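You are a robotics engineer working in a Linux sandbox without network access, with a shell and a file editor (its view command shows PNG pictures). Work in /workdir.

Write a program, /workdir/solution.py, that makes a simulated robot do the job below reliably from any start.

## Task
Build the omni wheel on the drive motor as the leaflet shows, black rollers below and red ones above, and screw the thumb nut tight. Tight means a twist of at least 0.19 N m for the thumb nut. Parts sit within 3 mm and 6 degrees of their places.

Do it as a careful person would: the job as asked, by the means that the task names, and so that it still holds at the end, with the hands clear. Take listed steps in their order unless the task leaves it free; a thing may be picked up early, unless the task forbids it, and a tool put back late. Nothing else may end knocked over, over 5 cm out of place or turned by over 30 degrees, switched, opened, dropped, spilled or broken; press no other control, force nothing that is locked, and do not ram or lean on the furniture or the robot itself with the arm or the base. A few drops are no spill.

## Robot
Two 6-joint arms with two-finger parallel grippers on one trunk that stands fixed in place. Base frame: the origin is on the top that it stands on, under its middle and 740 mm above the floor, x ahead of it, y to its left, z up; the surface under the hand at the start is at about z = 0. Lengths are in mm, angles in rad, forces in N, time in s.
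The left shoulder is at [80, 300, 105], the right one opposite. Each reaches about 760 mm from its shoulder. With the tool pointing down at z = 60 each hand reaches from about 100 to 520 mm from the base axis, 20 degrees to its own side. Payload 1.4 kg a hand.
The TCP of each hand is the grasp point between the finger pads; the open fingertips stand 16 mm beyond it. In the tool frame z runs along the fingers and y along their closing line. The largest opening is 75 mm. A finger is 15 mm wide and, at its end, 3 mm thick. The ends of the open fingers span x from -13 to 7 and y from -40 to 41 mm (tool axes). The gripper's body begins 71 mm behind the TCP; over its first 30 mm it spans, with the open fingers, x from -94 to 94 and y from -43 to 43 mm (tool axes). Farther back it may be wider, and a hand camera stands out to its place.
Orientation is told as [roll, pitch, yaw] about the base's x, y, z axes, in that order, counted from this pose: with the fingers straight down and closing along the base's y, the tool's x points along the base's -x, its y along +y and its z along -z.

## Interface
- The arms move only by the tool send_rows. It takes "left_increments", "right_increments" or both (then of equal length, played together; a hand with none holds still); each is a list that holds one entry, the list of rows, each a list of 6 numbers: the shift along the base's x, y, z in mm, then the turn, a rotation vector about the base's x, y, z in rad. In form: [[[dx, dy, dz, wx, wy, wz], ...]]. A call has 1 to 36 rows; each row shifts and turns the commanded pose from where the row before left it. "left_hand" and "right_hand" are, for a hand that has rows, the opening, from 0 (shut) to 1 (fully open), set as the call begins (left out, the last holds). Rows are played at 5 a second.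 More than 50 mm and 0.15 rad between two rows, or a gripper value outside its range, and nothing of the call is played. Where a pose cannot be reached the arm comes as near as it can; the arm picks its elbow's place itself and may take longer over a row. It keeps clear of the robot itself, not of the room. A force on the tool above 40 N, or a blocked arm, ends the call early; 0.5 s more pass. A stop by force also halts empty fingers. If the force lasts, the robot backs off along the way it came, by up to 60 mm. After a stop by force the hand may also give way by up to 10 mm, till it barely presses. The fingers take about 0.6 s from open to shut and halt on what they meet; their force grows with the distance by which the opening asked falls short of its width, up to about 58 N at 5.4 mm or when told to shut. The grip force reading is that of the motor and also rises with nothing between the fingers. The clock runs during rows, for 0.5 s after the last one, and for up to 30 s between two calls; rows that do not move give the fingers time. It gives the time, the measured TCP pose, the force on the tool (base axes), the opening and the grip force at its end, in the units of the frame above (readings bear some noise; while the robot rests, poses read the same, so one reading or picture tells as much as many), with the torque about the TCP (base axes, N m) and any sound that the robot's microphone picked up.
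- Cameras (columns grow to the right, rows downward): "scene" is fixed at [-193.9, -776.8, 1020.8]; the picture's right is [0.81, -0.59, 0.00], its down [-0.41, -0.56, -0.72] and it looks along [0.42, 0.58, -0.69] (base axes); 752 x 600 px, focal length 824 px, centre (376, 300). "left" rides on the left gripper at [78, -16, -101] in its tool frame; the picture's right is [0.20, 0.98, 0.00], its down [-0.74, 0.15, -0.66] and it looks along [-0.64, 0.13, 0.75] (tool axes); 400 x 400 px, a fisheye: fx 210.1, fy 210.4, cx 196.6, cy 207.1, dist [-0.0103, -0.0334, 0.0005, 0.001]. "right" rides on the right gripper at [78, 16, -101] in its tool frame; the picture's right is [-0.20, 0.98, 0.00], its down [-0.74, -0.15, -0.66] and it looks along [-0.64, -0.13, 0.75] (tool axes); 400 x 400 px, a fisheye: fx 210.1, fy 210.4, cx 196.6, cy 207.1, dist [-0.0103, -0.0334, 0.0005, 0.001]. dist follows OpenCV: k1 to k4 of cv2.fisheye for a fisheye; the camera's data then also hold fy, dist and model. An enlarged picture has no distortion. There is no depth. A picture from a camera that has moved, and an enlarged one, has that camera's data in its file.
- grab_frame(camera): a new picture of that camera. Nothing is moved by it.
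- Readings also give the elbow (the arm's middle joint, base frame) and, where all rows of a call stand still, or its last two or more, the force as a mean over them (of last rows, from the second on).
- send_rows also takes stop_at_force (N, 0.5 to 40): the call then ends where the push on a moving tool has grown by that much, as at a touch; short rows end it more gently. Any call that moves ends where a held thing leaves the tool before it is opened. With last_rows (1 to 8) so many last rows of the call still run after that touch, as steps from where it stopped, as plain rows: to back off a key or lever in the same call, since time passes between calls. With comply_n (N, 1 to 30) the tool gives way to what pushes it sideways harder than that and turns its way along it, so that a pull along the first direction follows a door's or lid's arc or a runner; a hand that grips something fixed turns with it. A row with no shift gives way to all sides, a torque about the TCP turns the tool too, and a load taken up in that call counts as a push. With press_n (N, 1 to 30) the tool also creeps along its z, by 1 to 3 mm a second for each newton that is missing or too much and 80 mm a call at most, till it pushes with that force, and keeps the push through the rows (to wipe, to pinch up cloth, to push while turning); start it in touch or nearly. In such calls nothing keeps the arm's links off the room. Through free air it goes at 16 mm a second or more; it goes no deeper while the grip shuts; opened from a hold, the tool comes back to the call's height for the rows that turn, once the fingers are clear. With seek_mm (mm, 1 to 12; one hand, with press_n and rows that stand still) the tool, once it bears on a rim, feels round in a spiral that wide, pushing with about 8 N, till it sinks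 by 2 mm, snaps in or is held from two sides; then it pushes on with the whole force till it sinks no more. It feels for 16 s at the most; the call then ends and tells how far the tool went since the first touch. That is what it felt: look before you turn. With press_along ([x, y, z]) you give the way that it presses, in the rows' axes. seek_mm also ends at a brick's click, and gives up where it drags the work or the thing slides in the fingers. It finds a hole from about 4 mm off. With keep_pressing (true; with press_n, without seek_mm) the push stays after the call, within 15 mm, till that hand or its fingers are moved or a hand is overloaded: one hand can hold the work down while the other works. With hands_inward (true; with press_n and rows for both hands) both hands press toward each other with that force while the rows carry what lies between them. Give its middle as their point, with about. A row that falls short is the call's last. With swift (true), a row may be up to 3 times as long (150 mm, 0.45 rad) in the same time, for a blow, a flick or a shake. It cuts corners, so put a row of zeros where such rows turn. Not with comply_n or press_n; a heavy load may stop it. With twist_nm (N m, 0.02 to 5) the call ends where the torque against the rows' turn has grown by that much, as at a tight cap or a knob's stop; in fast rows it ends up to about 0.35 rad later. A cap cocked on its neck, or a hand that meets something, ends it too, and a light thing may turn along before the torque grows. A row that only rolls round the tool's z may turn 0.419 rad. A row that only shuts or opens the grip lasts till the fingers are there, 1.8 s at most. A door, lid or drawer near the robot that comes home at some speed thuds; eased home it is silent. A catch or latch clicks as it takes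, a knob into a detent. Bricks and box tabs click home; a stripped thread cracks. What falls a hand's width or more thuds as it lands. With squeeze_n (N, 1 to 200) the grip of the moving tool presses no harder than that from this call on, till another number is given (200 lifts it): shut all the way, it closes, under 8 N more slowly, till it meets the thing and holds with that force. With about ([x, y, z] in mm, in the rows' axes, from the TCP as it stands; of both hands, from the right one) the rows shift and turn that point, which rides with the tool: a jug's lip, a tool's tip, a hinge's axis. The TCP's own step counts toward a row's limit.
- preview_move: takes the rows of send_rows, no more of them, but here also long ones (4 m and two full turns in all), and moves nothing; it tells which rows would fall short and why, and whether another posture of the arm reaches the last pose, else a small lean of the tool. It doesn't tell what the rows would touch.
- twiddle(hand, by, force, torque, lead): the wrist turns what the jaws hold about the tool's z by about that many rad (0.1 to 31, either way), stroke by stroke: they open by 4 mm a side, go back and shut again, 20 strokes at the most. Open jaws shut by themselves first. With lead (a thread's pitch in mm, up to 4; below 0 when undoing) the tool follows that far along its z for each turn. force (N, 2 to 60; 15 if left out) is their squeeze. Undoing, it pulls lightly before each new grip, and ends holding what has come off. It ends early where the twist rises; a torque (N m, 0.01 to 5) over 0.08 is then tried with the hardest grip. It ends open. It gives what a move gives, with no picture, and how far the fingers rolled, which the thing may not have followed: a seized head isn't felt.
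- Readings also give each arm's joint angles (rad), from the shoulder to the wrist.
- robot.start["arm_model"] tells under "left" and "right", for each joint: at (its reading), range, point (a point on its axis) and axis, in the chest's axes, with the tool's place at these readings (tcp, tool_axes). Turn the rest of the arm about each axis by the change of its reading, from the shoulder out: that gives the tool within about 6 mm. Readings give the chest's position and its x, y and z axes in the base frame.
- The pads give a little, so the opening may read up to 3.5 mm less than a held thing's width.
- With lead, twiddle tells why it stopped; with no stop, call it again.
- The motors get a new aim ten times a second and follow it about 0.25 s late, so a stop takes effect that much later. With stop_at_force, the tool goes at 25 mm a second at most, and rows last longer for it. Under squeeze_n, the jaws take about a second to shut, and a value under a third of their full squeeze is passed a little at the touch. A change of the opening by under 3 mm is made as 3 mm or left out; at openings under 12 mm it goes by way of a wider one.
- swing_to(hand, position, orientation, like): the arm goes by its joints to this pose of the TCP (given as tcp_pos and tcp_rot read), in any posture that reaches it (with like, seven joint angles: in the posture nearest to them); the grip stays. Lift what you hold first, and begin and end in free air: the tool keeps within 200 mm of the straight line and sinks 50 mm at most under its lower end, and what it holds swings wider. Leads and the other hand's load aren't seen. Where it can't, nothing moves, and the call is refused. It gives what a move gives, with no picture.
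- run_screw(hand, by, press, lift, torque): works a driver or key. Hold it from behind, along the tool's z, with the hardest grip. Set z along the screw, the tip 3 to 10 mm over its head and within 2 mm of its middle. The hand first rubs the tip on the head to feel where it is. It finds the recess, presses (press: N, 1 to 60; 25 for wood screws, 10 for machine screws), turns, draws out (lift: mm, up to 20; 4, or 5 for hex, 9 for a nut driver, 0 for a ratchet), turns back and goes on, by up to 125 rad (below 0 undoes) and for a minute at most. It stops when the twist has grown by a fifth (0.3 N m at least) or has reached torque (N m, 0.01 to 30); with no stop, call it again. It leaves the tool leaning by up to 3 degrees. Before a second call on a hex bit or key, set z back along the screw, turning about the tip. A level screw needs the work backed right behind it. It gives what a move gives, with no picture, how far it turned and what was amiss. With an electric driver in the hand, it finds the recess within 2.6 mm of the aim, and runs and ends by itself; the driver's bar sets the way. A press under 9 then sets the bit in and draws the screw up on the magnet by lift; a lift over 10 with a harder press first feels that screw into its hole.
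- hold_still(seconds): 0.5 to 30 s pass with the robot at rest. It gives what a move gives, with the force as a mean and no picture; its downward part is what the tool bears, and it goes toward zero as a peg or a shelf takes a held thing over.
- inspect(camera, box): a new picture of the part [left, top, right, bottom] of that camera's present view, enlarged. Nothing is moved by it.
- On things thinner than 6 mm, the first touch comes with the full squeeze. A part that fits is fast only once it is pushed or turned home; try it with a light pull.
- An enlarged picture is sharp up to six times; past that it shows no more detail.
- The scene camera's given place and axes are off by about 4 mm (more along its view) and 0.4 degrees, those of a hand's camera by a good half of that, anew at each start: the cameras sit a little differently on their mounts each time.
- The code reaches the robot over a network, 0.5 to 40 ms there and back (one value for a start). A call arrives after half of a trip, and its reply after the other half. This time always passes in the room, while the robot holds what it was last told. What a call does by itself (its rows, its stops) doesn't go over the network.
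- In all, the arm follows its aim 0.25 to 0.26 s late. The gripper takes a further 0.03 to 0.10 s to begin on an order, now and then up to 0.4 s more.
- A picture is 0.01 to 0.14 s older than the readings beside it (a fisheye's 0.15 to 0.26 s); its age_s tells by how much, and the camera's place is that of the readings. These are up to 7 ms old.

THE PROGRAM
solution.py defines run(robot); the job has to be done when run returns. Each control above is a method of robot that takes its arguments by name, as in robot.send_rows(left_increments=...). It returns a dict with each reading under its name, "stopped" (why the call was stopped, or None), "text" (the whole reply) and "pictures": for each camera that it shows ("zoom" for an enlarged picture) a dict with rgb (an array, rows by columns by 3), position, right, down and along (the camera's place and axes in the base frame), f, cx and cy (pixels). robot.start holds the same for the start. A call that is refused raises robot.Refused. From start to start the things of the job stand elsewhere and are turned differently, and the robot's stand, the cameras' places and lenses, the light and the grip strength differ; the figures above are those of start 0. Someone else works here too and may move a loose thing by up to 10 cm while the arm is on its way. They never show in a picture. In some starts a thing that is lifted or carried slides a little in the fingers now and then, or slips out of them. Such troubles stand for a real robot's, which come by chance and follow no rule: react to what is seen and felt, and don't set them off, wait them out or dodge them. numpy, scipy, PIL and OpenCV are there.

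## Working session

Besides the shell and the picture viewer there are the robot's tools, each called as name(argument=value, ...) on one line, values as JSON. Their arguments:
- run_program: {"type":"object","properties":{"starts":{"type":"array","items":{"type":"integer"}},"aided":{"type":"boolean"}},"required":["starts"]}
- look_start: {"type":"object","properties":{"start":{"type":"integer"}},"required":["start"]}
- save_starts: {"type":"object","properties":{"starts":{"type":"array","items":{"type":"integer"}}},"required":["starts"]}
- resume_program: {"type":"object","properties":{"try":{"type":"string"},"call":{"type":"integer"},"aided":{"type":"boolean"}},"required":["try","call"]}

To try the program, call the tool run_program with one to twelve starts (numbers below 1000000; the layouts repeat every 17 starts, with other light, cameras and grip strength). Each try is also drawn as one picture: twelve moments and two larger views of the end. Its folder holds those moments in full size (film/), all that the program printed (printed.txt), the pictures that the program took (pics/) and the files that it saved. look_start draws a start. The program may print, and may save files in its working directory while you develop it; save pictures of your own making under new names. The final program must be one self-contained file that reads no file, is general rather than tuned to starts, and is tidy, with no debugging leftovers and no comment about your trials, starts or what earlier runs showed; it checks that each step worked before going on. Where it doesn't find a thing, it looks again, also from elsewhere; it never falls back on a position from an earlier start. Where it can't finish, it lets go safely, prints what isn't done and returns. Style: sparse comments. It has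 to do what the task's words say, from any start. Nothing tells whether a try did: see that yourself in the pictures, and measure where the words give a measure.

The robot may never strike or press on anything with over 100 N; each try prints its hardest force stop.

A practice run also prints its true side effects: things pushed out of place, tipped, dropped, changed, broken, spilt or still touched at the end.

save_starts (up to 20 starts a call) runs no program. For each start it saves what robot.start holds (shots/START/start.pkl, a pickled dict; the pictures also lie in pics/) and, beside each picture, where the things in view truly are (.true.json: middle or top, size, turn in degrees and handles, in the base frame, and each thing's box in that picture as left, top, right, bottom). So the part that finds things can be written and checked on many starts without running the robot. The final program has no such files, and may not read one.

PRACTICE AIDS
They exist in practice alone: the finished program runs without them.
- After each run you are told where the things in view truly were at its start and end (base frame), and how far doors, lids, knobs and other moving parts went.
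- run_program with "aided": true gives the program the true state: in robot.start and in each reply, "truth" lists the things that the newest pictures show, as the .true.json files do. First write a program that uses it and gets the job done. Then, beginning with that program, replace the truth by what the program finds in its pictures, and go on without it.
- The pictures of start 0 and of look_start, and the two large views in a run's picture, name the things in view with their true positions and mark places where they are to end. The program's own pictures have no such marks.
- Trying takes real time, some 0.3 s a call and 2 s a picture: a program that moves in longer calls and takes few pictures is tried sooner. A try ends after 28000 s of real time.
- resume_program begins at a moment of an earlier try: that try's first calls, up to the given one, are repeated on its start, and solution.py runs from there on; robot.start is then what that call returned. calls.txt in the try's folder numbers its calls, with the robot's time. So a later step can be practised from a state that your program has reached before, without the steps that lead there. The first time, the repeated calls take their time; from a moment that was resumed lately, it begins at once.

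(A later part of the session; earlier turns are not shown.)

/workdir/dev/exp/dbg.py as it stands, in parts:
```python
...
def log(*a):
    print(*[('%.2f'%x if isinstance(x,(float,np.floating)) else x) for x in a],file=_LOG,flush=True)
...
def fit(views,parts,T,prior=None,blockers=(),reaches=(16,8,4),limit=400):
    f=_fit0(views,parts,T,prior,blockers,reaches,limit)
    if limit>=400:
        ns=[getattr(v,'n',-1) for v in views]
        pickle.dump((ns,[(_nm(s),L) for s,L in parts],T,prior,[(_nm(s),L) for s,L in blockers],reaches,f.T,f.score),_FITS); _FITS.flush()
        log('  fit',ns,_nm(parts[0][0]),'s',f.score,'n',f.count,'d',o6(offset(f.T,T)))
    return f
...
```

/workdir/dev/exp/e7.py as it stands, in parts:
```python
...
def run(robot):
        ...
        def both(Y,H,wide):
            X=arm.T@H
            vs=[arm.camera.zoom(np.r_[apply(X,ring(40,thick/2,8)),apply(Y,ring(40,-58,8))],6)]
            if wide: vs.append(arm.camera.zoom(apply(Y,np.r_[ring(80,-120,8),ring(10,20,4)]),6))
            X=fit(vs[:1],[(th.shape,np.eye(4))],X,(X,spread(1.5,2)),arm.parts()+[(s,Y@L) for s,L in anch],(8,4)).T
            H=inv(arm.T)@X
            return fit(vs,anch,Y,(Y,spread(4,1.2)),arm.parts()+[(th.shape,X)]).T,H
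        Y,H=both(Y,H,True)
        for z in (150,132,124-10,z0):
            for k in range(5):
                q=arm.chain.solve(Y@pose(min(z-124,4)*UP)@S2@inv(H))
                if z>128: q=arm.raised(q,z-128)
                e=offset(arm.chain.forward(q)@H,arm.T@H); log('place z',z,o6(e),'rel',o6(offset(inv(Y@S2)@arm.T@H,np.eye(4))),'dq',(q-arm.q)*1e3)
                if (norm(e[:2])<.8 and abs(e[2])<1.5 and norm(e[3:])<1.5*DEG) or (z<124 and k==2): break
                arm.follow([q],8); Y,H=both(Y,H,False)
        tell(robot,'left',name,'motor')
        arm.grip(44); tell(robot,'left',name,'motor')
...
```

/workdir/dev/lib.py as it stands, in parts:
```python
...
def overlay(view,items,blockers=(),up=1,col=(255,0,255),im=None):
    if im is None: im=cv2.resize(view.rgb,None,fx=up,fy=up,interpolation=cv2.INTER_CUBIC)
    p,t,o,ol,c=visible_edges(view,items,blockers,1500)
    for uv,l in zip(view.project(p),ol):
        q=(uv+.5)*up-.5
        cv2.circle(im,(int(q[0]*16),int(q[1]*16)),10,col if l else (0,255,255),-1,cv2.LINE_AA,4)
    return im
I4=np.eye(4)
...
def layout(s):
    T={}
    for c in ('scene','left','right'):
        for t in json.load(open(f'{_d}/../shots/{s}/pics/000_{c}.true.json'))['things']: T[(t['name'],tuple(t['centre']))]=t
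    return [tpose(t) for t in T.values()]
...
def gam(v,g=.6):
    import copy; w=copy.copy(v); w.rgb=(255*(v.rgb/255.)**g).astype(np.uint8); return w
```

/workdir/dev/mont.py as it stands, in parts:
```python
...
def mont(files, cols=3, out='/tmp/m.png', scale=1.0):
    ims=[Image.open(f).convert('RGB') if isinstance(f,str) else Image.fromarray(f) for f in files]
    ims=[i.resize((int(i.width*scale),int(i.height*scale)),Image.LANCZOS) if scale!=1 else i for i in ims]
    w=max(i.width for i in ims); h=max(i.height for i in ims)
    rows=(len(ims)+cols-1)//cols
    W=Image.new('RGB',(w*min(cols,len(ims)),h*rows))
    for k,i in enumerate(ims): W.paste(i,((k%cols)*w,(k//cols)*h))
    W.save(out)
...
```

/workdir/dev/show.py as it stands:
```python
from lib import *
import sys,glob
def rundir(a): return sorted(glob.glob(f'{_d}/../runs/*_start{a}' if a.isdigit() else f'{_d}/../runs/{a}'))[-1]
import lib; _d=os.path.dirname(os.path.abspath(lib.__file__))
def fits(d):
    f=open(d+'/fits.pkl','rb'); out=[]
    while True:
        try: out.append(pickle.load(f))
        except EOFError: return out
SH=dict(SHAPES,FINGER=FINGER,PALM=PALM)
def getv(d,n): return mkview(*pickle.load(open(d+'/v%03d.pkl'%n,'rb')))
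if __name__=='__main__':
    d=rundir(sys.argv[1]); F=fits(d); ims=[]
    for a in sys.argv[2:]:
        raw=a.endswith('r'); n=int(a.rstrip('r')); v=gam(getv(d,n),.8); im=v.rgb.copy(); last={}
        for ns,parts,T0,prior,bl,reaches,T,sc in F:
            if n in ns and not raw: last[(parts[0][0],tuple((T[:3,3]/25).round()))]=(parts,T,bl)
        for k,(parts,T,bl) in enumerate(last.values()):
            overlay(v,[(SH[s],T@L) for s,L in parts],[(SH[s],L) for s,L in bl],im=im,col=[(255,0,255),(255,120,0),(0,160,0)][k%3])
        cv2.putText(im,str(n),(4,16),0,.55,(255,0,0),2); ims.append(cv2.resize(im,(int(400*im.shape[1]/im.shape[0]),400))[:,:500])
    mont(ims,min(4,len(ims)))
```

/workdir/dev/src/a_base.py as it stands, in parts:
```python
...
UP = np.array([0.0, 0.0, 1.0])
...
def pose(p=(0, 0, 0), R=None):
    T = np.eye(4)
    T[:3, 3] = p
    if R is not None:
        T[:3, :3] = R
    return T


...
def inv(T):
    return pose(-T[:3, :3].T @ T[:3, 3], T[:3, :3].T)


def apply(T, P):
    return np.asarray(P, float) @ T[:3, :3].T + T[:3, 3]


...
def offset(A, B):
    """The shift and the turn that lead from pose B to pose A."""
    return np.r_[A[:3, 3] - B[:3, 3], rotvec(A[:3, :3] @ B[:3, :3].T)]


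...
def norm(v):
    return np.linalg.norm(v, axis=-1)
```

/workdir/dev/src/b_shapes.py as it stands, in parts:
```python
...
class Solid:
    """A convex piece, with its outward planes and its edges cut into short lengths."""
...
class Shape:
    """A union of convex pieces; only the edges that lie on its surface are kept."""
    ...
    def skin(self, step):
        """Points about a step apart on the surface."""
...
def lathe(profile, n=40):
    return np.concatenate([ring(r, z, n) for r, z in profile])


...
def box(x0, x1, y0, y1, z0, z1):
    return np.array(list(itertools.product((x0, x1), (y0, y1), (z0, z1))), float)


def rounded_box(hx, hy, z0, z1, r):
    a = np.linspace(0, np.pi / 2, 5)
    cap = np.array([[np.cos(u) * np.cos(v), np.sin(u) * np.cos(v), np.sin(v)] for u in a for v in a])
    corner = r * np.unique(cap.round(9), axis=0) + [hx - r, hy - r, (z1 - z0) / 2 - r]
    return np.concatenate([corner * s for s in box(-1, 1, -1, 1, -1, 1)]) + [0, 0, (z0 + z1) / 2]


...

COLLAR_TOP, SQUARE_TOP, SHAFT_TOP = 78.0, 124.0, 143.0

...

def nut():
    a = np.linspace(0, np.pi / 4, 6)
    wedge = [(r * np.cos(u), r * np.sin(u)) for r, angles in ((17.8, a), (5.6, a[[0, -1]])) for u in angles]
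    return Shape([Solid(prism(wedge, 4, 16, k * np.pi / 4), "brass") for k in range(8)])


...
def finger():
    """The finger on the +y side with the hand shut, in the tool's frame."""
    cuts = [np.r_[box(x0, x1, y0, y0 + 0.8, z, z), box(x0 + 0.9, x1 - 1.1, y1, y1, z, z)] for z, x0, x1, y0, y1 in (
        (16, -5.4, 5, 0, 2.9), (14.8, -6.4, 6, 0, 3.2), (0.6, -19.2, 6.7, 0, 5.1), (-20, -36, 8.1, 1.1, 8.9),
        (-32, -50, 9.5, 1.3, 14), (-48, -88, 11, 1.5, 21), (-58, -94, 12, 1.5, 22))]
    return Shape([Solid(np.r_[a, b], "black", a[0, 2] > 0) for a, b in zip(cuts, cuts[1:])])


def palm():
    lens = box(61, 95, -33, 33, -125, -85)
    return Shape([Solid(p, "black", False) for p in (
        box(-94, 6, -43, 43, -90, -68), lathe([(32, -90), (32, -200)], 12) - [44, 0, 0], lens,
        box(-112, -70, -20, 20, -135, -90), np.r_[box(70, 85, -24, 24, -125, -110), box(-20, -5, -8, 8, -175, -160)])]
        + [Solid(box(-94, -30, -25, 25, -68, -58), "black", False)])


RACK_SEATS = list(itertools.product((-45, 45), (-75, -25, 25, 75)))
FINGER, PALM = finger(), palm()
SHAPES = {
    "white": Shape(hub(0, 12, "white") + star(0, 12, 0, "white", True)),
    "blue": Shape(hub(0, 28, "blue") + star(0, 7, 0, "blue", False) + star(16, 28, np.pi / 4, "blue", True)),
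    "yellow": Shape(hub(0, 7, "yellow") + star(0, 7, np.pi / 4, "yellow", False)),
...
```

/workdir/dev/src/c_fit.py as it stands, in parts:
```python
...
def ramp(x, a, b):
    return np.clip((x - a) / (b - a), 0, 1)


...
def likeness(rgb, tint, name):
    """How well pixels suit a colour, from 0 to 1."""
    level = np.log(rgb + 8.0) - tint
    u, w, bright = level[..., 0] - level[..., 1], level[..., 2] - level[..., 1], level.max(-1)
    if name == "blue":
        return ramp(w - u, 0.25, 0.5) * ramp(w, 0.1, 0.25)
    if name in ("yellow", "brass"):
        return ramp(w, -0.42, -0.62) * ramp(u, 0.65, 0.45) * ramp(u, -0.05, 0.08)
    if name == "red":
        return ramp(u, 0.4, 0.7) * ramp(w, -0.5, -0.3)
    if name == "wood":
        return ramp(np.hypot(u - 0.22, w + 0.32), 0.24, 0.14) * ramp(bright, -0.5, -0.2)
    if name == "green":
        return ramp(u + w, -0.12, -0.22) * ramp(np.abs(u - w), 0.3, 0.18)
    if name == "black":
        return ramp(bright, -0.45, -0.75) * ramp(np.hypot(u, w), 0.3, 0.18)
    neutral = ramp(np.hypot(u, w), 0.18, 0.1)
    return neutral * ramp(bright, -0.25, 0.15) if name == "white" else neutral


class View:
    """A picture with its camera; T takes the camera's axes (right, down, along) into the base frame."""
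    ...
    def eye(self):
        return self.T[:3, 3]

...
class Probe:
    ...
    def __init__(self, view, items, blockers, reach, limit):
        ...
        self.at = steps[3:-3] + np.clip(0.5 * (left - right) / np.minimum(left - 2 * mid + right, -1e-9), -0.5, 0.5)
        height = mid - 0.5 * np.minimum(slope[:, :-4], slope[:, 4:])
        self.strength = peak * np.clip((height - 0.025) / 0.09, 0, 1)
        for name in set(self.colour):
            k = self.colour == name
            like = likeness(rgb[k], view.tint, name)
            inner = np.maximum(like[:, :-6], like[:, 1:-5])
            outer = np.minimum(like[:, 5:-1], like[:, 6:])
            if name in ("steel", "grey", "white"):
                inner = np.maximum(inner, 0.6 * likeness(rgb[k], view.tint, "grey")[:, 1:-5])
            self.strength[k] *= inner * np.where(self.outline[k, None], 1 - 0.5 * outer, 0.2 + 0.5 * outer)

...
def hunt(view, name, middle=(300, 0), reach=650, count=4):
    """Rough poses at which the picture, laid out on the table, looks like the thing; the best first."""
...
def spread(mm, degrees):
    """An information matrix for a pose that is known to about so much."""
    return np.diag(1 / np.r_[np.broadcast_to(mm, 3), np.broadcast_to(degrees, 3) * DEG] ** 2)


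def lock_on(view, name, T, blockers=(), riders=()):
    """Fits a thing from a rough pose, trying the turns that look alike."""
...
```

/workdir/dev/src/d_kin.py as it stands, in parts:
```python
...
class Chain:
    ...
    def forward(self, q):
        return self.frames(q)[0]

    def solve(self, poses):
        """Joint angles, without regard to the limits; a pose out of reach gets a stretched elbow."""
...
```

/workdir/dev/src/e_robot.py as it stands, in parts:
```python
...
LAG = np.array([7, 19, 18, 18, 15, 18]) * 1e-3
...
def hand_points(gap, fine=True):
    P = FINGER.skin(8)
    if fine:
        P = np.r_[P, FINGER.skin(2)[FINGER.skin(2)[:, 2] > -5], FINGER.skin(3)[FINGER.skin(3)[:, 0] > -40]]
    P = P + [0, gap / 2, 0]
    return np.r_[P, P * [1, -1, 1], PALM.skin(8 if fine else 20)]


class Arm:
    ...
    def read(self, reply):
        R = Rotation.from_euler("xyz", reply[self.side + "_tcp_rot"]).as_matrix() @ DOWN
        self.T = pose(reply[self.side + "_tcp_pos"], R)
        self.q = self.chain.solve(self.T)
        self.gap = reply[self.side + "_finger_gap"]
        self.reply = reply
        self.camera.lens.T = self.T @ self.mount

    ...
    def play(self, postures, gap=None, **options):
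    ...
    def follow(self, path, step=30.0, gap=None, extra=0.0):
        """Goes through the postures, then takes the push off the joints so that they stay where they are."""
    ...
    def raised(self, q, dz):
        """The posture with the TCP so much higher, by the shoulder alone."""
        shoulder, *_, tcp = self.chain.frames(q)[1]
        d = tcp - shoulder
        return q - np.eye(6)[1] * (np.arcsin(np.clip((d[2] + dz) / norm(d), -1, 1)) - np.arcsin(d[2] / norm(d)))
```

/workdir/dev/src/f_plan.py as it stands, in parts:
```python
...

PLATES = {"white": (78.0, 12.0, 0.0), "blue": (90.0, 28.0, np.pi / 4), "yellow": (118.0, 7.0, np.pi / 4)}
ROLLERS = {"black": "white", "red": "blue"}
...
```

```bash
cd /workdir; cut -c1-150 runs/012_start9/log.txt | grep -v '^  fit' | head -70
```

```text
calib True [-0.1 -3.2  5.1]
white plan 0.00 pitch 15.00
pick h 22 [-53.6 -27.1 -41.8   0.2   0.5   3.2]
pick h 0 [ -1.8   2.6 -23.1   0.5   0.6   0.2]
pick h 0 [ 0.6  0.7  0.3 -0.2 -0.2  0.3]
gap 32.00 55.20
held [-0.7 -0.5 -0.2  0.3  0.1 -0.3]
lifted [-0.7 -0.5 -0.2  0.3  0.1 -0.3] 32.00
place z 150 [  3.8  -3.  -16.6   1.2   2.3   4.4] rel [-6.  -3.2 42.9  2.9 -5.  -4.4] dq [ -2.5  53.6 -15.   -2.6  12.   74.3]
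place z 150 [-0.9  1.2  0.7 -0.   0.  -0.1] rel [-0.3 -0.5 25.6  1.4 -2.9  0.1] dq [-1.1 -6.1  6.   0.3 -1.3 -2.1]
place z 150 [-0.5  1.7  0.7  0.   0.   0.3] rel [ 0.1 -1.1 25.6  1.4 -3.  -0.3] dq [-2.3 -5.4  4.9  1.1  0.8  3.3]
place z 150 [ 1.4 -0.   4.  -0.4 -0.5 -0. ] rel [-2.3 -2.1 22.3  1.1 -2.4  0. ] dq [-2.1 -3.8 -9.2  2.7 -0.1 -2.6]
place z 150 [ 1.  -0.8  2.5 -0.3 -0.4  0.1] rel [-2.8 -1.5 23.7  1.1 -2.5 -0.1] dq [-0.  -1.5 -7.  -0.1  1.3  2. ]
place z 132 [  1.7  -0.1 -18.    1.8   1.8  -0.1] rel [-1.  -1.6 26.1  1.2 -2.9  0.1] dq [-1.8 43.6  3.6 -1.5  1.  -3.6]
place z 132 [ 1.4 -1.4  1.1 -0.2 -0.2  0. ] rel [-2.  -0.9  6.9  0.1 -0.3 -0. ] dq [  0.2   4.3 -10.5   1.2   0.6   0.6]
place z 132 [ 1.3 -0.8  0.6 -0.1 -0.1  0. ] rel [-1.5 -1.   7.4  0.2 -0.4 -0. ] dq [-0.6  4.5 -8.9  1.7  0.3 -0.3]
place z 132 [ 1.1 -0.6 -0.2 -0.1 -0.1  0. ] rel [-1.2 -0.9  8.2  0.2 -0.4 -0. ] dq [-0.6  2.3 -2.4 -2.6  0.3 -0.4]
place z 132 [ 0.6  0.9 -0.1  0.2  0.1  0.1] rel [ 0.3 -1.1  8.2  0.3 -0.7 -0.1] dq [-2.1  3.9 -5.7  5.4  1.1 -0.6]
place z 114 [  0.6   0.5 -18.1   0.5   0.5   0.1] rel [ 0.2 -0.8  8.1  0.3 -0.6 -0.1] dq [ -1.8   0.2  71.3 -59.5   0.3  -0.1]
place z 114 [  0.4   0.5 -16.3   1.3   1.4   0. ] rel [ 0.4 -0.6  6.3  0.8 -1.7 -0. ] dq [ -1.3  27.3  21.6 -15.9   0.4  -1.1]
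place z 114 [  0.3   0.6 -16.3   1.3   1.4   0. ] rel [ 0.5 -0.5  6.3  0.8 -1.7 -0. ] dq [ -1.3  26.6  22.6 -16.2   0.4  -1.2]
place z 78.00 [  0.3   0.6 -52.3   1.3   1.4   0. ] rel [ 0.5 -0.5  6.3  0.8 -1.7 -0. ] dq [  -1.3   15.2  182.7 -164.9    0.4   -1.2]
place z 78.00 [  0.    1.  -51.1   3.7   3.9  -0. ] rel [ 0.9 -0.4  5.1  2.2 -4.9  0. ] dq [ -1.7  87.5  65.1 -58.4  -0.2  -2.2]
place z 78.00 [ -0.    0.9 -51.2   3.8   4.1   0.1] rel [ 0.9 -0.4  5.2  2.3 -5.1 -0.1] dq [ -1.4  92.5  57.4 -51.5   0.4  -0.7]
TRUTH ('drive', [364.0, 22.0, 72.0], -72.0, 0) ('white', [364.0, 19.0, 133.0], 19.0, 6)
TRUTH ('drive', [364.0, 22.0, 72.0], -72.0, 0) ('white', [364.0, 23.0, 86.0], 18.0, 0)
TRUTH ('drive', [364.0, 22.0, 72.0], -72.0, 0) ('white', [364.0, 23.0, 86.0], 18.0, 0)
blue plan 0.06 pitch 20.00
pick h 22 [ -1.1   0.5 -35.7   0.    0.5 -44. ]
pick h 0 [ -0.8   0.2 -20.6   0.4  -0.2   0.1]
pick h 0 [-1.1 -2.7 -7.1 -0.5  0.  -0.1]
pick h 0 [-0.8 -2.9 -7.1 -0.6  0.1 -0.1]
pick h 0 [-0.8 -3.  -7.2 -0.6  0.1 -0.1]
gap 0.00 42.60
held [ 2.   3.6  9.3  1.  -0.7  0.1]
lifted [ 2.   3.6  9.3  1.  -0.7  0.1] 0.00
place z 150 [  9.2  -6.1 -16.3   1.5   2.1   4.9] rel [-10.9  -6.9  42.4   2.6  -5.1  -4.9] dq [ -0.7  91.3 -70.4  33.2  29.2  80.1]
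place z 150 [ 0.1  1.5 -0.2  0.1  0.1 -0. ] rel [-0.4 -1.5 26.3  1.4 -3.   0. ] dq [-3.4 -2.   3.3  0.4 -2.1 -3.5]
place z 150 [ 2.6  0.3  3.3 -0.2 -0.5  0.2] rel [-2.4 -3.3 22.8  0.9 -2.5 -0.2] dq [ -3.2  -0.  -11.5   2.1   3.   -0.5]
place z 150 [ 1.3  0.7  1.  -0.1 -0.1  0.2] rel [-1.6 -2.3 25.1  1.2 -2.8 -0.2] dq [-3.2 -0.2 -3.3  0.5  0.3 -0.4]
place z 150 [-0.2  1.3 -0.9  0.2  0.1  0.1] rel [-0.5 -1.1 27.   1.3 -3.1 -0.1] dq [-1.4 -2.2  6.2 -1.2  1.4  0.3]
place z 132 [  1.2   0.4 -19.    2.    2.    0.1] rel [-0.3 -1.4 27.   1.3 -3.1 -0.1] dq [-2.1 43.3  6.2 -1.3  1.1 -0.4]
place z 132 [ 2.6  0.  -0.8  0.1  0.   0.2] rel [-1.2 -2.6  8.8  0.2 -0.6 -0.2] dq [ -4.    9.4 -10.4   1.9   0.6  -0.5]
place z 132 [ 1.7  0.2 -1.7  0.3  0.2  0.1] rel [-0.7 -1.7  9.7  0.3 -0.8 -0.1] dq [-2.6 10.6 -9.3  4.   1.  -0.5]
place z 132 [ 0.9  0.6 -1.8  0.1  0.2  0.1] rel [-0.  -1.2  9.8  0.3 -0.7 -0.1] dq [-2.7  4.1  0.8 -1.3 -0.6 -0.8]
place z 132 [-0.   1.  -1.8  0.3  0.3  0.1] rel [ 0.7 -0.5  9.8  0.4 -0.9 -0.1] dq [-1.6  4.6 -0.6  3.3  0.7  0.7]
place z 114 [  0.4   1.1 -19.7   0.7   0.7   0.1] rel [ 0.9 -0.8  9.7  0.4 -0.9 -0.1] dq [ -2.5  -1.9  80.2 -61.1   0.3  -0.1]
place z 114 [ 1.9 -0.4 -3.5  0.1  0.1  0.1] rel [-1.1 -1.6 -6.5  0.  -0.1 -0.1] dq [-2.3  7.   3.7 -8.7 -0.2 -1.1]
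place z 114 [ 0.9  1.5 -0.6  0.1 -0.   0.2] rel [ 1.  -1.4 -9.4 -0.1 -0.1 -0.2] dq [-3.1 -1.4  4.4 -2.3  1.8 -0.1]
place z 90.00 [  0.9   1.5 -24.6   0.1  -0.    0.2] rel [ 1.  -1.4 -9.4 -0.1 -0.1 -0.2] dq [  -3.1  -18.5  125.3 -106.1    1.8   -0.1]
place z 90.00 [-7.5  6.4 -5.3  1.3  1.8 -0.1] rel [  8.8   4.4 -28.7   1.2  -1.9   0.1] dq [-1.7  3.3  8.6 26.6 -6.1 -1.9]
place z 90.00 [-7.5  6.3 -5.1  1.4  1.7  0.1] rel [  8.7   4.5 -28.9   1.1  -1.9  -0.1] dq [ 0.   3.8  7.2 28.  -1.8  3.4]
TRUTH ('drive', [364.0, 22.0, 72.0], -72.0, 0) ('blue', [212.0, 483.0, 14.0], 134.0, 0)
TRUTH ('drive', [364.0, 22.0, 72.0], -72.0, 0) ('blue', [212.0, 483.0, 14.0], 134.0, 0)
TRUTH ('drive', [364.0, 22.0, 72.0], -72.0, 0) ('blue', [212.0, 483.0, 14.0], 134.0, 0)
yellow plan 4.02 pitch 20.00
pick h 22 [  0.8  -2.6 -37.3   0.1  -0.5   7.1]
pick h 0 [ -0.3   0.4 -23.4  -0.1   0.2  -0.1]
pick h 0 [ 0.2  1.  -0.3  0.3  0.   0.3]
pick h 0 [ 0.1  0.2 -0.4  0.   0.1 -0.1]
gap 32.70 55.50
held [ 0.5 -0.5  0.5  0.  -0.2  0.1]
lifted [ 0.5 -0.5  0.5  0.  -0.2  0.1] 32.70
place z 150 [  5.5  -7.7 -15.    1.2   1.5   5.1] rel [-11.   -2.9  41.2   2.1  -4.7  -5.2] dq [ 10.6  70.8 -44.2  17.4  36.5  94.2]
place z 150 [ 0.2 -0.6  0.2  0.  -0.2 -0.2] rel [-2.3 -0.8 26.   1.1 -2.9  0.2] dq [ 1.5  0.  -0.3 -2.1  1.7 -2.3]
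place z 132 [  1.4  -1.7 -18.    1.8   1.7  -0.2] rel [-2.3 -0.8 26.   1.1 -2.9  0.2] dq [ 1.5 45.7 -0.3 -2.1  1.7 -2.3]
place z 132 [  0.1  -0.5 -11.5   1.1   1.3   0.2] rel [-0.7 -0.1 19.6  1.  -2.1 -0.2] dq [-0.1 28.3  0.6  1.6 -0.8  3.5]
place z 132 [  0.2  -0.3 -11.5   1.1   1.4   0. ] rel [-0.6 -0.2 19.6  1.1 -2.1 -0. ] dq [-1.  28.8 -0.3  2.4 -2.5  0. ]
place z 132 [ -0.2  -0.6 -11.5   1.1   1.3  -0.1] rel [-0.8  0.3 19.6  1.  -2.   0.1] dq [ 0.5 26.3  3.6 -0.9 -2.  -0.8]
place z 132 [ -0.   -0.2 -11.5   1.1   1.2   0. ] rel [-0.4 -0.  19.6  0.9 -2.  -0. ] dq [-0.2 24.5  6.4 -2.6 -1.2  0.4]
```

```bash
cd /workdir; grep -n -A3 -E 'blue plan|^lifted' runs/012_start9/log.txt | cut -c1-110| head -20; grep -B2 -m1 'place z 114' runs/012_start9/log.txt | cut -c1-110;  grep -B2 -m3 'place z 132' runs/012_start9/log.txt | tail -3| cut -c1-110; cd dev; python3 show.py 9 1 4 7 8 9 17 26 27
```

```text
16:lifted [-0.7 -0.5 -0.2  0.3  0.1 -0.3] 32.00
17-  fit [7] motor s 0.00 n 0 d [0. 0. 0. 0. 0. 0.]
18-  fit [7] motor s 0.00 n 0 d [0. 0. 0. 0. 0. 0.]
19-  fit [8] white s 0.00 n 0 d [0. 0. 0. 0. 0. 0.]
--
68:blue plan 0.06 pitch 20.00
69-  fit [24] blue s 0.00 n 0 d [0. 0. 0. 0. 0. 0.]
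70-  fit [25] blue s 0.00 n 0 d [0. 0. 0. 0. 0. 0.]
71-pick h 22 [ -1.1   0.5 -35.7   0.    0.5 -44. ]
--
85:lifted [ 2.   3.6  9.3  1.  -0.7  0.1] 0.00
86-  fit [33] motor s 0.00 n 0 d [0. 0. 0. 0. 0. 0.]
87-  fit [33] motor s 0.00 n 0 d [0. 0. 0. 0. 0. 0.]
88-  fit [34] blue s 0.00 n 0 d [0. 0. 0. 0. 0. 0.]
--
152:lifted [ 0.5 -0.5  0.5  0.  -0.2  0.1] 32.70
153-  fit [57] motor s 0.00 n 0 d [0. 0. 0. 0. 0. 0.]
154-  fit [58] yellow s 0.00 n 0 d [0. 0. 0. 0. 0. 0.]
155-  fit [58, 59] motor s 0.00 n 0 d [0. 0. 0. 0. 0. 0.]
  fit [19] white s 0.00 n 0 d [0. 0. 0. 0. 0. 0.]
  fit [19] motor s 0.00 n 0 d [0. 0. 0. 0. 0. 0.]
place z 114 [  0.6   0.5 -18.1   0.5   0.5   0.1] rel [ 0.2 -0.8  8.1  0.3 -0.6 -0.1] dq [ -1.8   0.2  71.3 -5
  fit [16] white s 0.00 n 0 d [0. 0. 0. 0. 0. 0.]
  fit [16] motor s 0.00 n 0 d [0. 0. 0. 0. 0. 0.]
place z 132 [ 1.3 -0.8  0.6 -0.1 -0.1  0. ] rel [-1.5 -1.   7.4  0.2 -0.4 -0. ] dq [-0.6  4.5 -8.9  1.7  0.3 -
```

View /tmp/m.png

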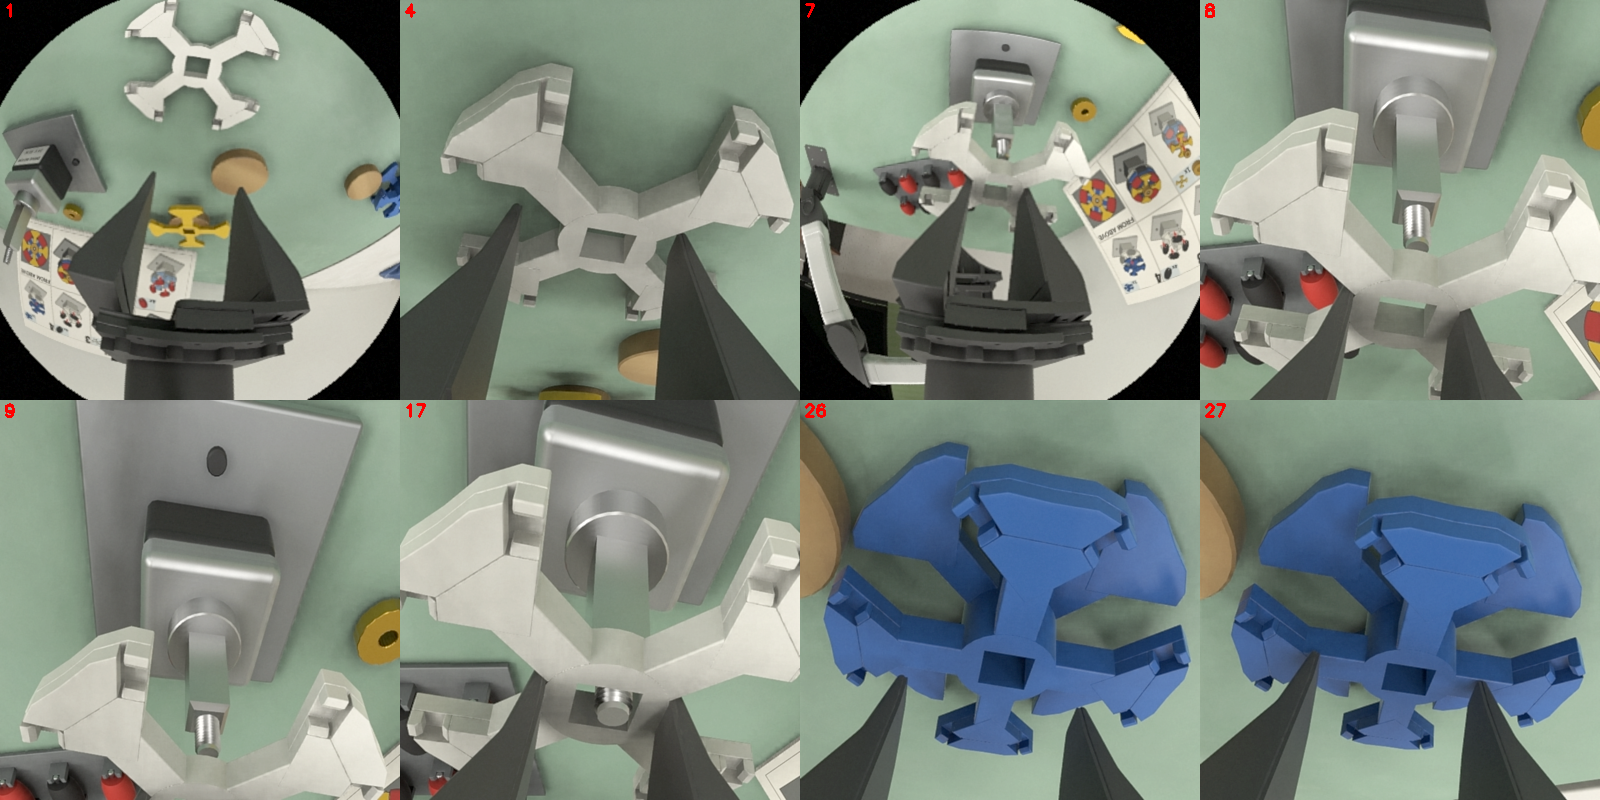

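```bash
cd /workdir/dev; python3 - <<'E'
s=open('src/b_shapes.py').read()
a=s.index('def palm():'); b=s.index('RACK_SEATS =')
s=s[:a]+'''def palm():
    return Shape([Solid(p, None, False) for p in (box(-94, 6, -43, 43, -90, -68), box(-94, -30, -25, 25, -68, -58),
                                                  lathe([(32, -90), (32, -200)], 12) - [44, 0, 0])])


def fittings():
    """The hand camera on its bracket, and the box opposite."""
    bracket = np.r_[box(70, 85, -24, 24, -125, -110), box(-20, -5, -8, 8, -175, -160)]
    return Shape([Solid(p, None, False) for p in (box(61, 95, -33, 33, -125, -85), bracket,
                                                  box(-112, -70, -20, 20, -135, -90))])


'''+s[b:]
s=s.replace("FINGER, PALM = finger(), palm()","FINGER, PALM, FITTINGS = finger(), palm(), fittings()")
open('src/b_shapes.py','w').write(s)
s=open('src/e_robot.py').read()
s=s.replace("PALM.skin(8 if fine else 20)]","PALM.skin(10 if fine else 20), FITTINGS.skin(15)]")
open('src/e_robot.py','w').write(s)
E
python3 - <<'E'
from show import *
d=rundir('9'); F=fits(d); ims=[]
for n,nm in ((8,'motor'),(9,'motor'),(17,'motor'),(4,'white'),(8,'white'),(26,'blue')):
    ns,parts,T0,prior,bl,reaches,T,sc=[f for f in F if n in f[0] and f[1][0][0]==nm][-1]
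    v=getv(d,n); P=[(SH[s],L) for s,L in parts]; B=[(SH[s],L) for s,L in bl]
    f=fit([v],P,T,(T,spread(10,5)),B,(30,16,8,4))
    print(n,f.score,f.count,offset(f.T,T))
    ims.append(overlay(gam(v,.9),[(s,f.T@L) for s,L in P],B,1.5))
mont(ims,3)
E
```

```text
8 0.6088502648015937 416 [-0.76  5.34  1.15 -0.03  0.01 -0.01]
9 0.6230363507443132 473 [-1.27  6.28  1.48 -0.05 -0.   -0.02]
17 0.6309214533184361 345 [-1.13  4.94  1.37 -0.03 -0.   -0.01]
4 0.6627341208196177 570 [-0.56  3.03 -4.97 -0.01  0.   -0.01]
8 0.6826975369012763 535 [ 0.26  0.87 -4.98  0.    0.01 -0.01]
26 0.1538998150490746 603 [ 3.86  6.82 -6.01 -0.05  0.05 -0.02]
```

View /tmp/m.png

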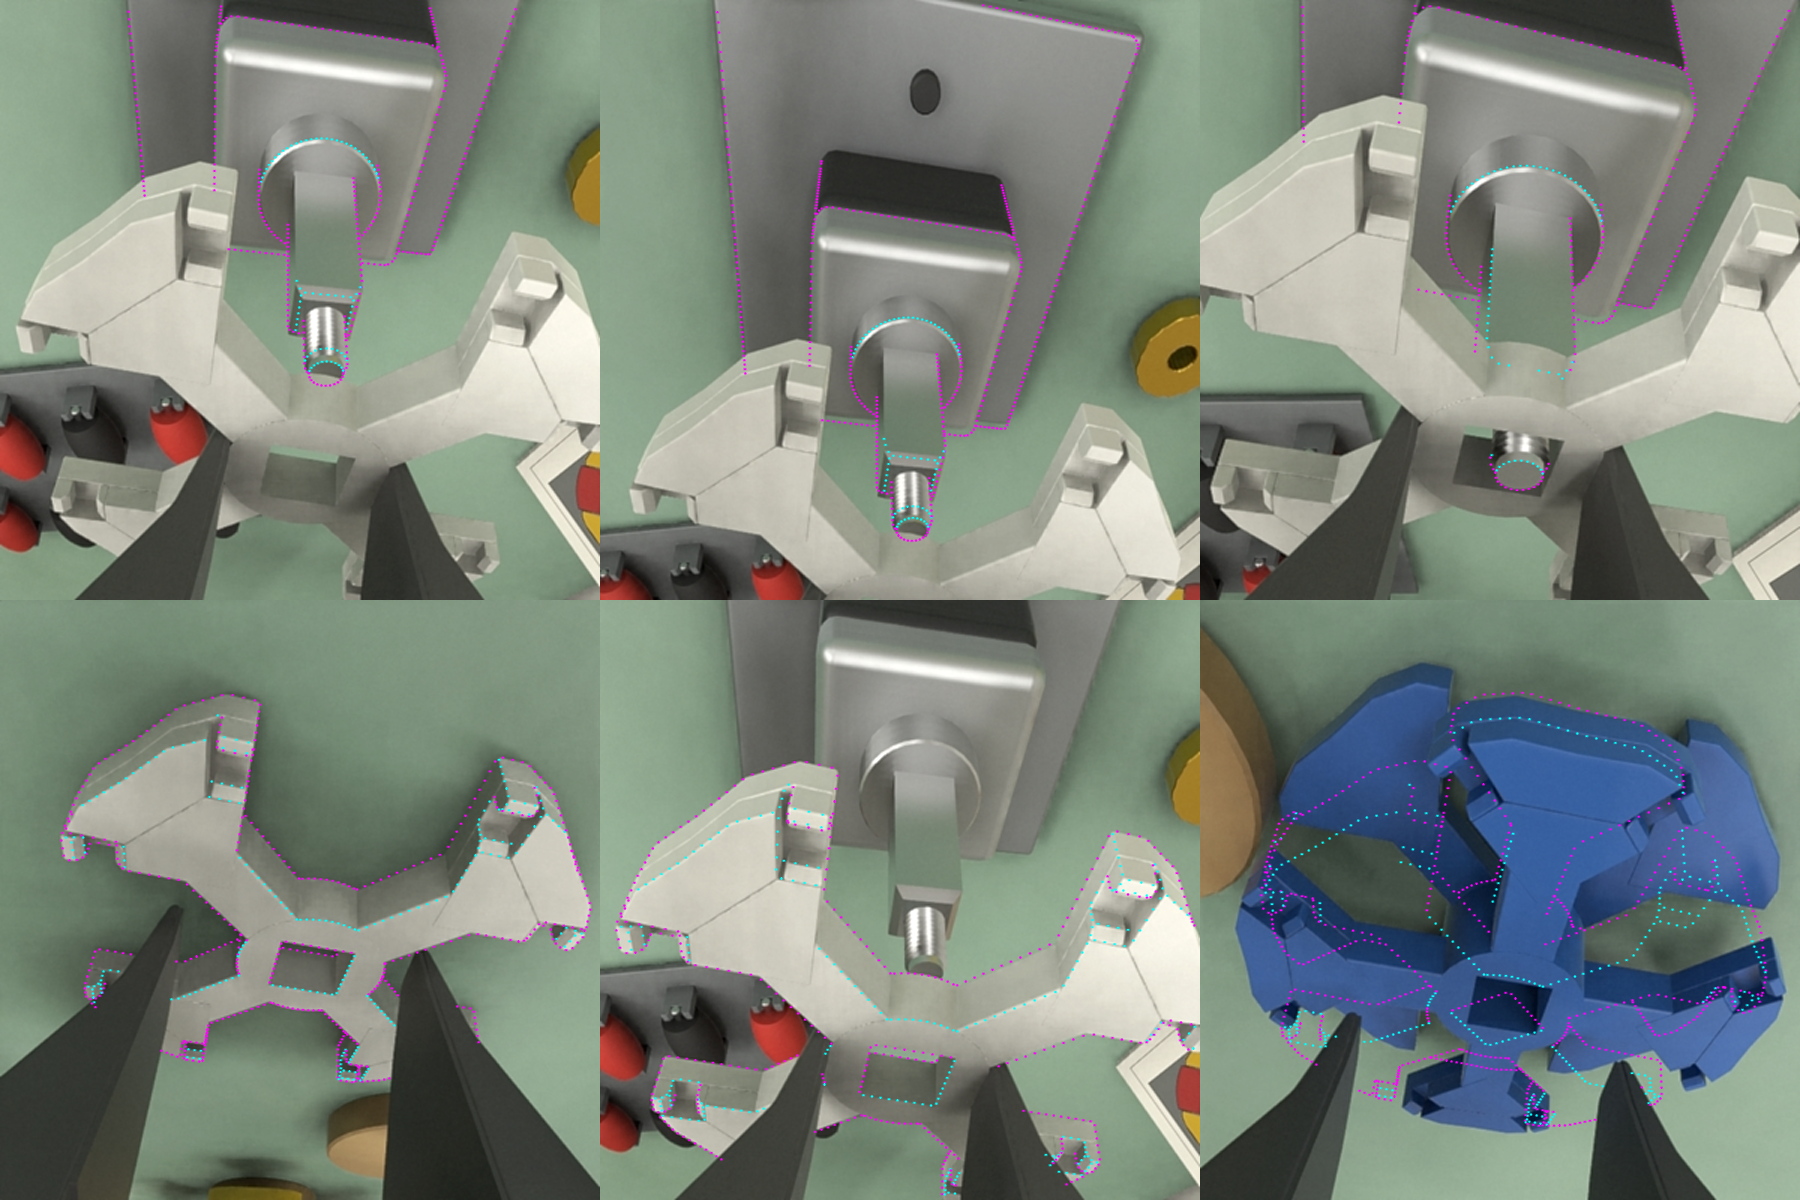

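```bash
cd /workdir/dev; cat > m1.py <<'E'
from show import *
DATA=[]
for s,ns_ in (('012_start9',(8,9,11,13,17,19,34,35)),('012_start0',(9,10,12))):
    d=rundir(s); F=fits(d)
    for n in ns_:
        c=[f for f in F if n in f[0] and f[1][0][0]=='motor']
        if not c: continue
        ns,parts,T0,prior,bl,reaches,T,sc=c[-1]
        if len(parts)>1: continue
        v=getv(d,n); B=[(SH[s],L) for s,L in bl]
        if B[-1][0] is SH['white']:
            g=fit([v],[(SH['white'],I4)],B[-1][1],None,B[:3],(30,16,8,4)); B[-1]=(SH['white'],g.T)
        f=fit([v],[(SH['motor'],I4)],T@parts[0][1],None,B,(30,16,8,4))
        if f.score>.5: DATA.append([v,f.T,B])
for s in (16,5,13):
    L=pickle.load(open(f'../runs/005_start{s}/log.pkl','rb')); M=dict(layout(s))['motor']
    for tag,r,cmd,pics in L[::30]:
        v=View(pics[0]); c=hunt(v,'motor',M[:3,3],40,1)
        if c:
            f=lock_on(v,'motor',c[0])
            if f.score>.5: DATA.append([v,f.T,[]])
print(len(DATA))
names='bx by bz br hw z0 z1 r1 sw z2 z3 r2 cr cz cc sq sz1 sz2 sc tr tz pr pz'.split()
p=np.array([65,60,8,1.5,30,8,52,4,30,48,66,4,17,80,.8,8,123,126,6,5,140,4,143.])
def model(p):
    P=dict(zip(names,p)); globals().update(P)
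    return Shape([Solid(rounded_box(bx,by,0,bz,br),'grey'),Solid(rounded_box(hw,hw,z0,z1,r1),'black'),Solid(rounded_box(sw,sw,z2,z3,r2),'steel'),
      Solid(lathe([(cr,z3),(cr,cz-cc),(cr-cc,cz)]),'steel'),Solid(np.r_[box(-sq,sq,-sq,sq,cz,sz1),box(-sc,sc,-sc,sc,sz2,sz2)],'steel'),
      Solid(lathe([(tr,sz2),(tr,tz),(pr,pz)],24),'steel')])
def ev(p):
    M=model(p); r=[fit([v],[(M,I4)],T,None,B,(4,),400) for v,T,B in DATA]
    return np.mean([f.score for f in r]),r
best,r=ev(p); print(best)
for st in (1,1,.5,.5,.25,.25):
    for i in range(len(p)):
        if names[i] in('bx','by','bz','sq'): continue
        for sg in (1,-1):
            q=p.copy(); q[i]+=sg*st*(.4 if names[i] in('cc','tr','pr','br') else 1)
            try: b,r2=ev(q)
            except Exception: continue
            if b>best+3e-4:
                best,p=b,q
                for D,f in zip(DATA,r2): D[1]=f.T
                break
    print(round(best,3),' '.join('%s=%.1f'%x for x in zip(names,p)),flush=True)
M=model(p)
mont([overlay(gam(v,.9),[(M,T)],B,1.5) for v,T,B in DATA[::len(DATA)//3+1]],3)
pickle.dump(DATA,open('/tmp/mdata.pkl','wb'))
E
time python3 m1.py
```

```text
14
0.6502643590054368
0.693 bx=65.0 by=60.0 bz=8.0 br=1.1 hw=30.0 z0=9.0 z1=53.0 r1=4.0 sw=30.0 z2=48.0 z3=65.0 r2=5.0 cr=17.0 cz=79.0 cc=0.4 sq=8.0 sz1=124.0 sz2=127.0 sc=6.0 tr=4.6 tz=139.0 pr=4.0 pz=143.0
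0.702 bx=65.0 by=60.0 bz=8.0 br=1.1 hw=30.0 z0=9.0 z1=54.0 r1=4.0 sw=30.0 z2=48.0 z3=65.0 r2=5.0 cr=17.0 cz=79.0 cc=0.4 sq=8.0 sz1=123.0 sz2=127.0 sc=6.0 tr=4.6 tz=140.0 pr=4.0 pz=143.0
0.706 bx=65.0 by=60.0 bz=8.0 br=1.3 hw=30.0 z0=8.5 z1=54.0 r1=4.0 sw=30.0 z2=48.0 z3=65.0 r2=5.0 cr=17.0 cz=79.0 cc=0.2 sq=8.0 sz1=123.0 sz2=127.0 sc=6.0 tr=4.6 tz=140.0 pr=4.0 pz=143.5
0.708 bx=65.0 by=60.0 bz=8.0 br=1.3 hw=30.0 z0=8.0 z1=54.0 r1=4.0 sw=30.0 z2=48.0 z3=65.0 r2=5.0 cr=16.5 cz=79.0 cc=0.2 sq=8.0 sz1=123.0 sz2=127.0 sc=6.0 tr=4.6 tz=140.0 pr=4.0 pz=143.5
0.713 bx=65.0 by=60.0 bz=8.0 br=1.3 hw=30.0 z0=8.0 z1=54.0 r1=4.0 sw=30.0 z2=48.0 z3=65.0 r2=5.0 cr=16.8 cz=79.0 cc=0.2 sq=8.0 sz1=123.0 sz2=127.0 sc=6.0 tr=4.6 tz=140.0 pr=4.0 pz=143.5
0.717 bx=65.0 by=60.0 bz=8.0 br=1.3 hw=30.0 z0=8.0 z1=54.0 r1=4.2 sw=30.2 z2=48.0 z3=65.0 r2=5.0 cr=16.8 cz=79.0 cc=0.1 sq=8.0 sz1=123.0 sz2=127.2 sc=5.8 tr=4.7 tz=140.2 pr=4.0 pz=143.5
real	0m45.769s
user	1m16.492s
sys	0m0.288s
```

View /tmp/m.png

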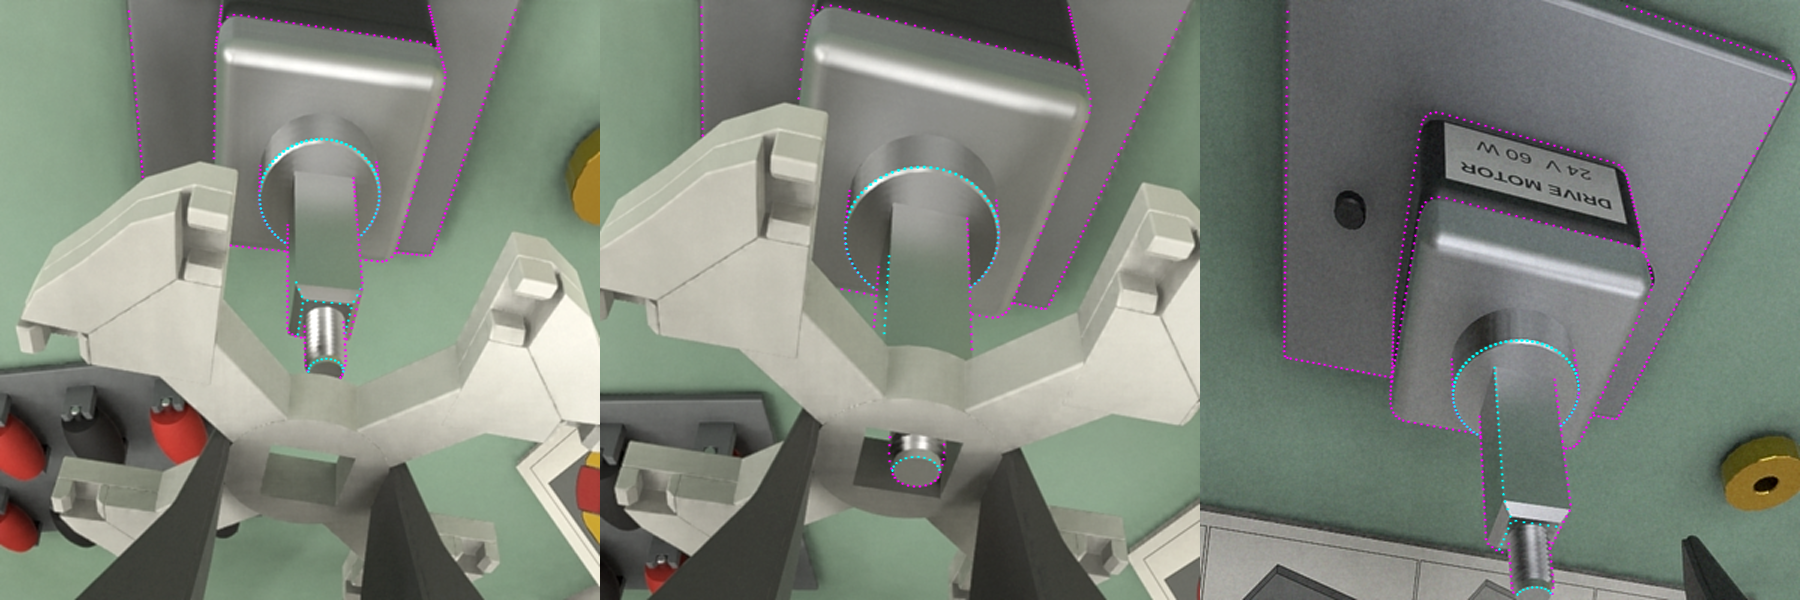

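```bash
cd /workdir/dev
python3 - <<'E'
s=open('src/b_shapes.py').read()
a=s.index('COLLAR_TOP, SQ'); b=s.index('def nut():')
s=s[:a]+'''COLLAR_TOP, SQUARE_TOP, SHAFT_TOP = 80.0, 126.5, 143.0


def motor():
    square = np.r_[box(-8, 8, -8, 8, 79, 122.8), box(-5.9, 5.9, -5.9, 5.9, SQUARE_TOP, SQUARE_TOP)]
    return Shape([Solid(rounded_box(65, 60, 0, 8, 1.4), "grey"),
                  Solid(rounded_box(30, 30, 8, 54, 4.2), "black"),
                  Solid(rounded_box(30.2, 30.2, 48, 65.5, 5), "steel"),
                  Solid(lathe([(16.8, 65), (16.8, 79.3)]), "steel"),
                  Solid(square, "steel"),
                  Solid(lathe([(4.7, SQUARE_TOP), (4.7, 140), (4, SHAFT_TOP)], 24), "steel")])


'''+s[b:]
open('src/b_shapes.py','w').write(s)
s=open('src/f_plan.py').read()
s=s.replace('{"white": (78.0, 12.0, 0.0), "blue": (90.0, 28.0, np.pi / 4), "yellow": (118.0, 7.0, np.pi / 4)}','{"white": (80.0, 12.0, 0.0), "blue": (92.0, 28.0, np.pi / 4), "yellow": (120.0, 7.0, np.pi / 4)}')
open('src/f_plan.py','w').write(s)
s=open('src/c_fit.py').read()
s=s.replace('''    neutral = ramp(''','''    if name == "steel":
        return ramp(np.hypot(u, w), 0.4, 0.25)
    neutral = ramp(''').replace('if name in ("steel", "grey", "white"):','if name == "white":')
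open('src/c_fit.py','w').write(s)
s=open('exp/e7.py').read()
a=s.index("        for z in (150,132")
s=s[:a]+'''        rng=np.random.default_rng(1)
        q=arm.raised(arm.chain.solve(Y@pose(4*UP)@S2@inv(H)),24); arm.follow([q],8); Y,H=both(Y,H,False)
        home=(inv(Y)@arm.T@H)[:3,3]; rec=[]
        def jac(j):
            p=lambda q:(arm.chain.forward(q)@H)[:3,3]
            return np.array([(p(arm.q+1e-3*np.eye(6)[i])-p(arm.q))/1e-3 for i in j]).T
        bias=np.zeros(6)
        for trial in range(15):
            m='ABC'[trial%3]; goal=home+np.r_[rng.uniform(-2.5,2.5,2),0]; errs=[]
            for k in range(3):
                e=apply(Y,goal)-(arm.T@H)[:3,3]; dq=np.zeros(6); q0=arm.q; errs.append(norm(e[:2]))
                if m=='C': dq[[3,4]]=np.linalg.solve(jac([3,4])[:2],e[:2])
                else: dq[:3]=np.linalg.solve(jac([0,1,2]),e)
                if m=='B':
                    A=lambda i:np.r_[LAG[:3]+np.array([7,9,9])*1e-3*(1-i/4.),0,0,0]*[1,1,-1,1,1,1]*(-1)**i
                    arm.play([q0+dq+bias+A(i) for i in range(8) for _ in (0,1)]+[q0+dq+bias]*2)
                    bias[:3]+=.4*(q0+dq-arm.q)[:3]
                else: arm.follow([q0+dq])
                Y0=Y; Y,H=both(Y,H,False)
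                rec.append((m,q0,dq,arm.q,Y0,Y,H))
            e=apply(Y,goal)-(arm.T@H)[:3,3]; log('M',m,np.array(errs+[norm(e[:2])]),e[2])
        pickle.dump(rec,open('rec.pkl','wb'))
        return
'''
open('exp/e8.py','w').write(s)
E
python3 build.py exp/dbg.py exp/e8.py
```

```text
(no output)
```

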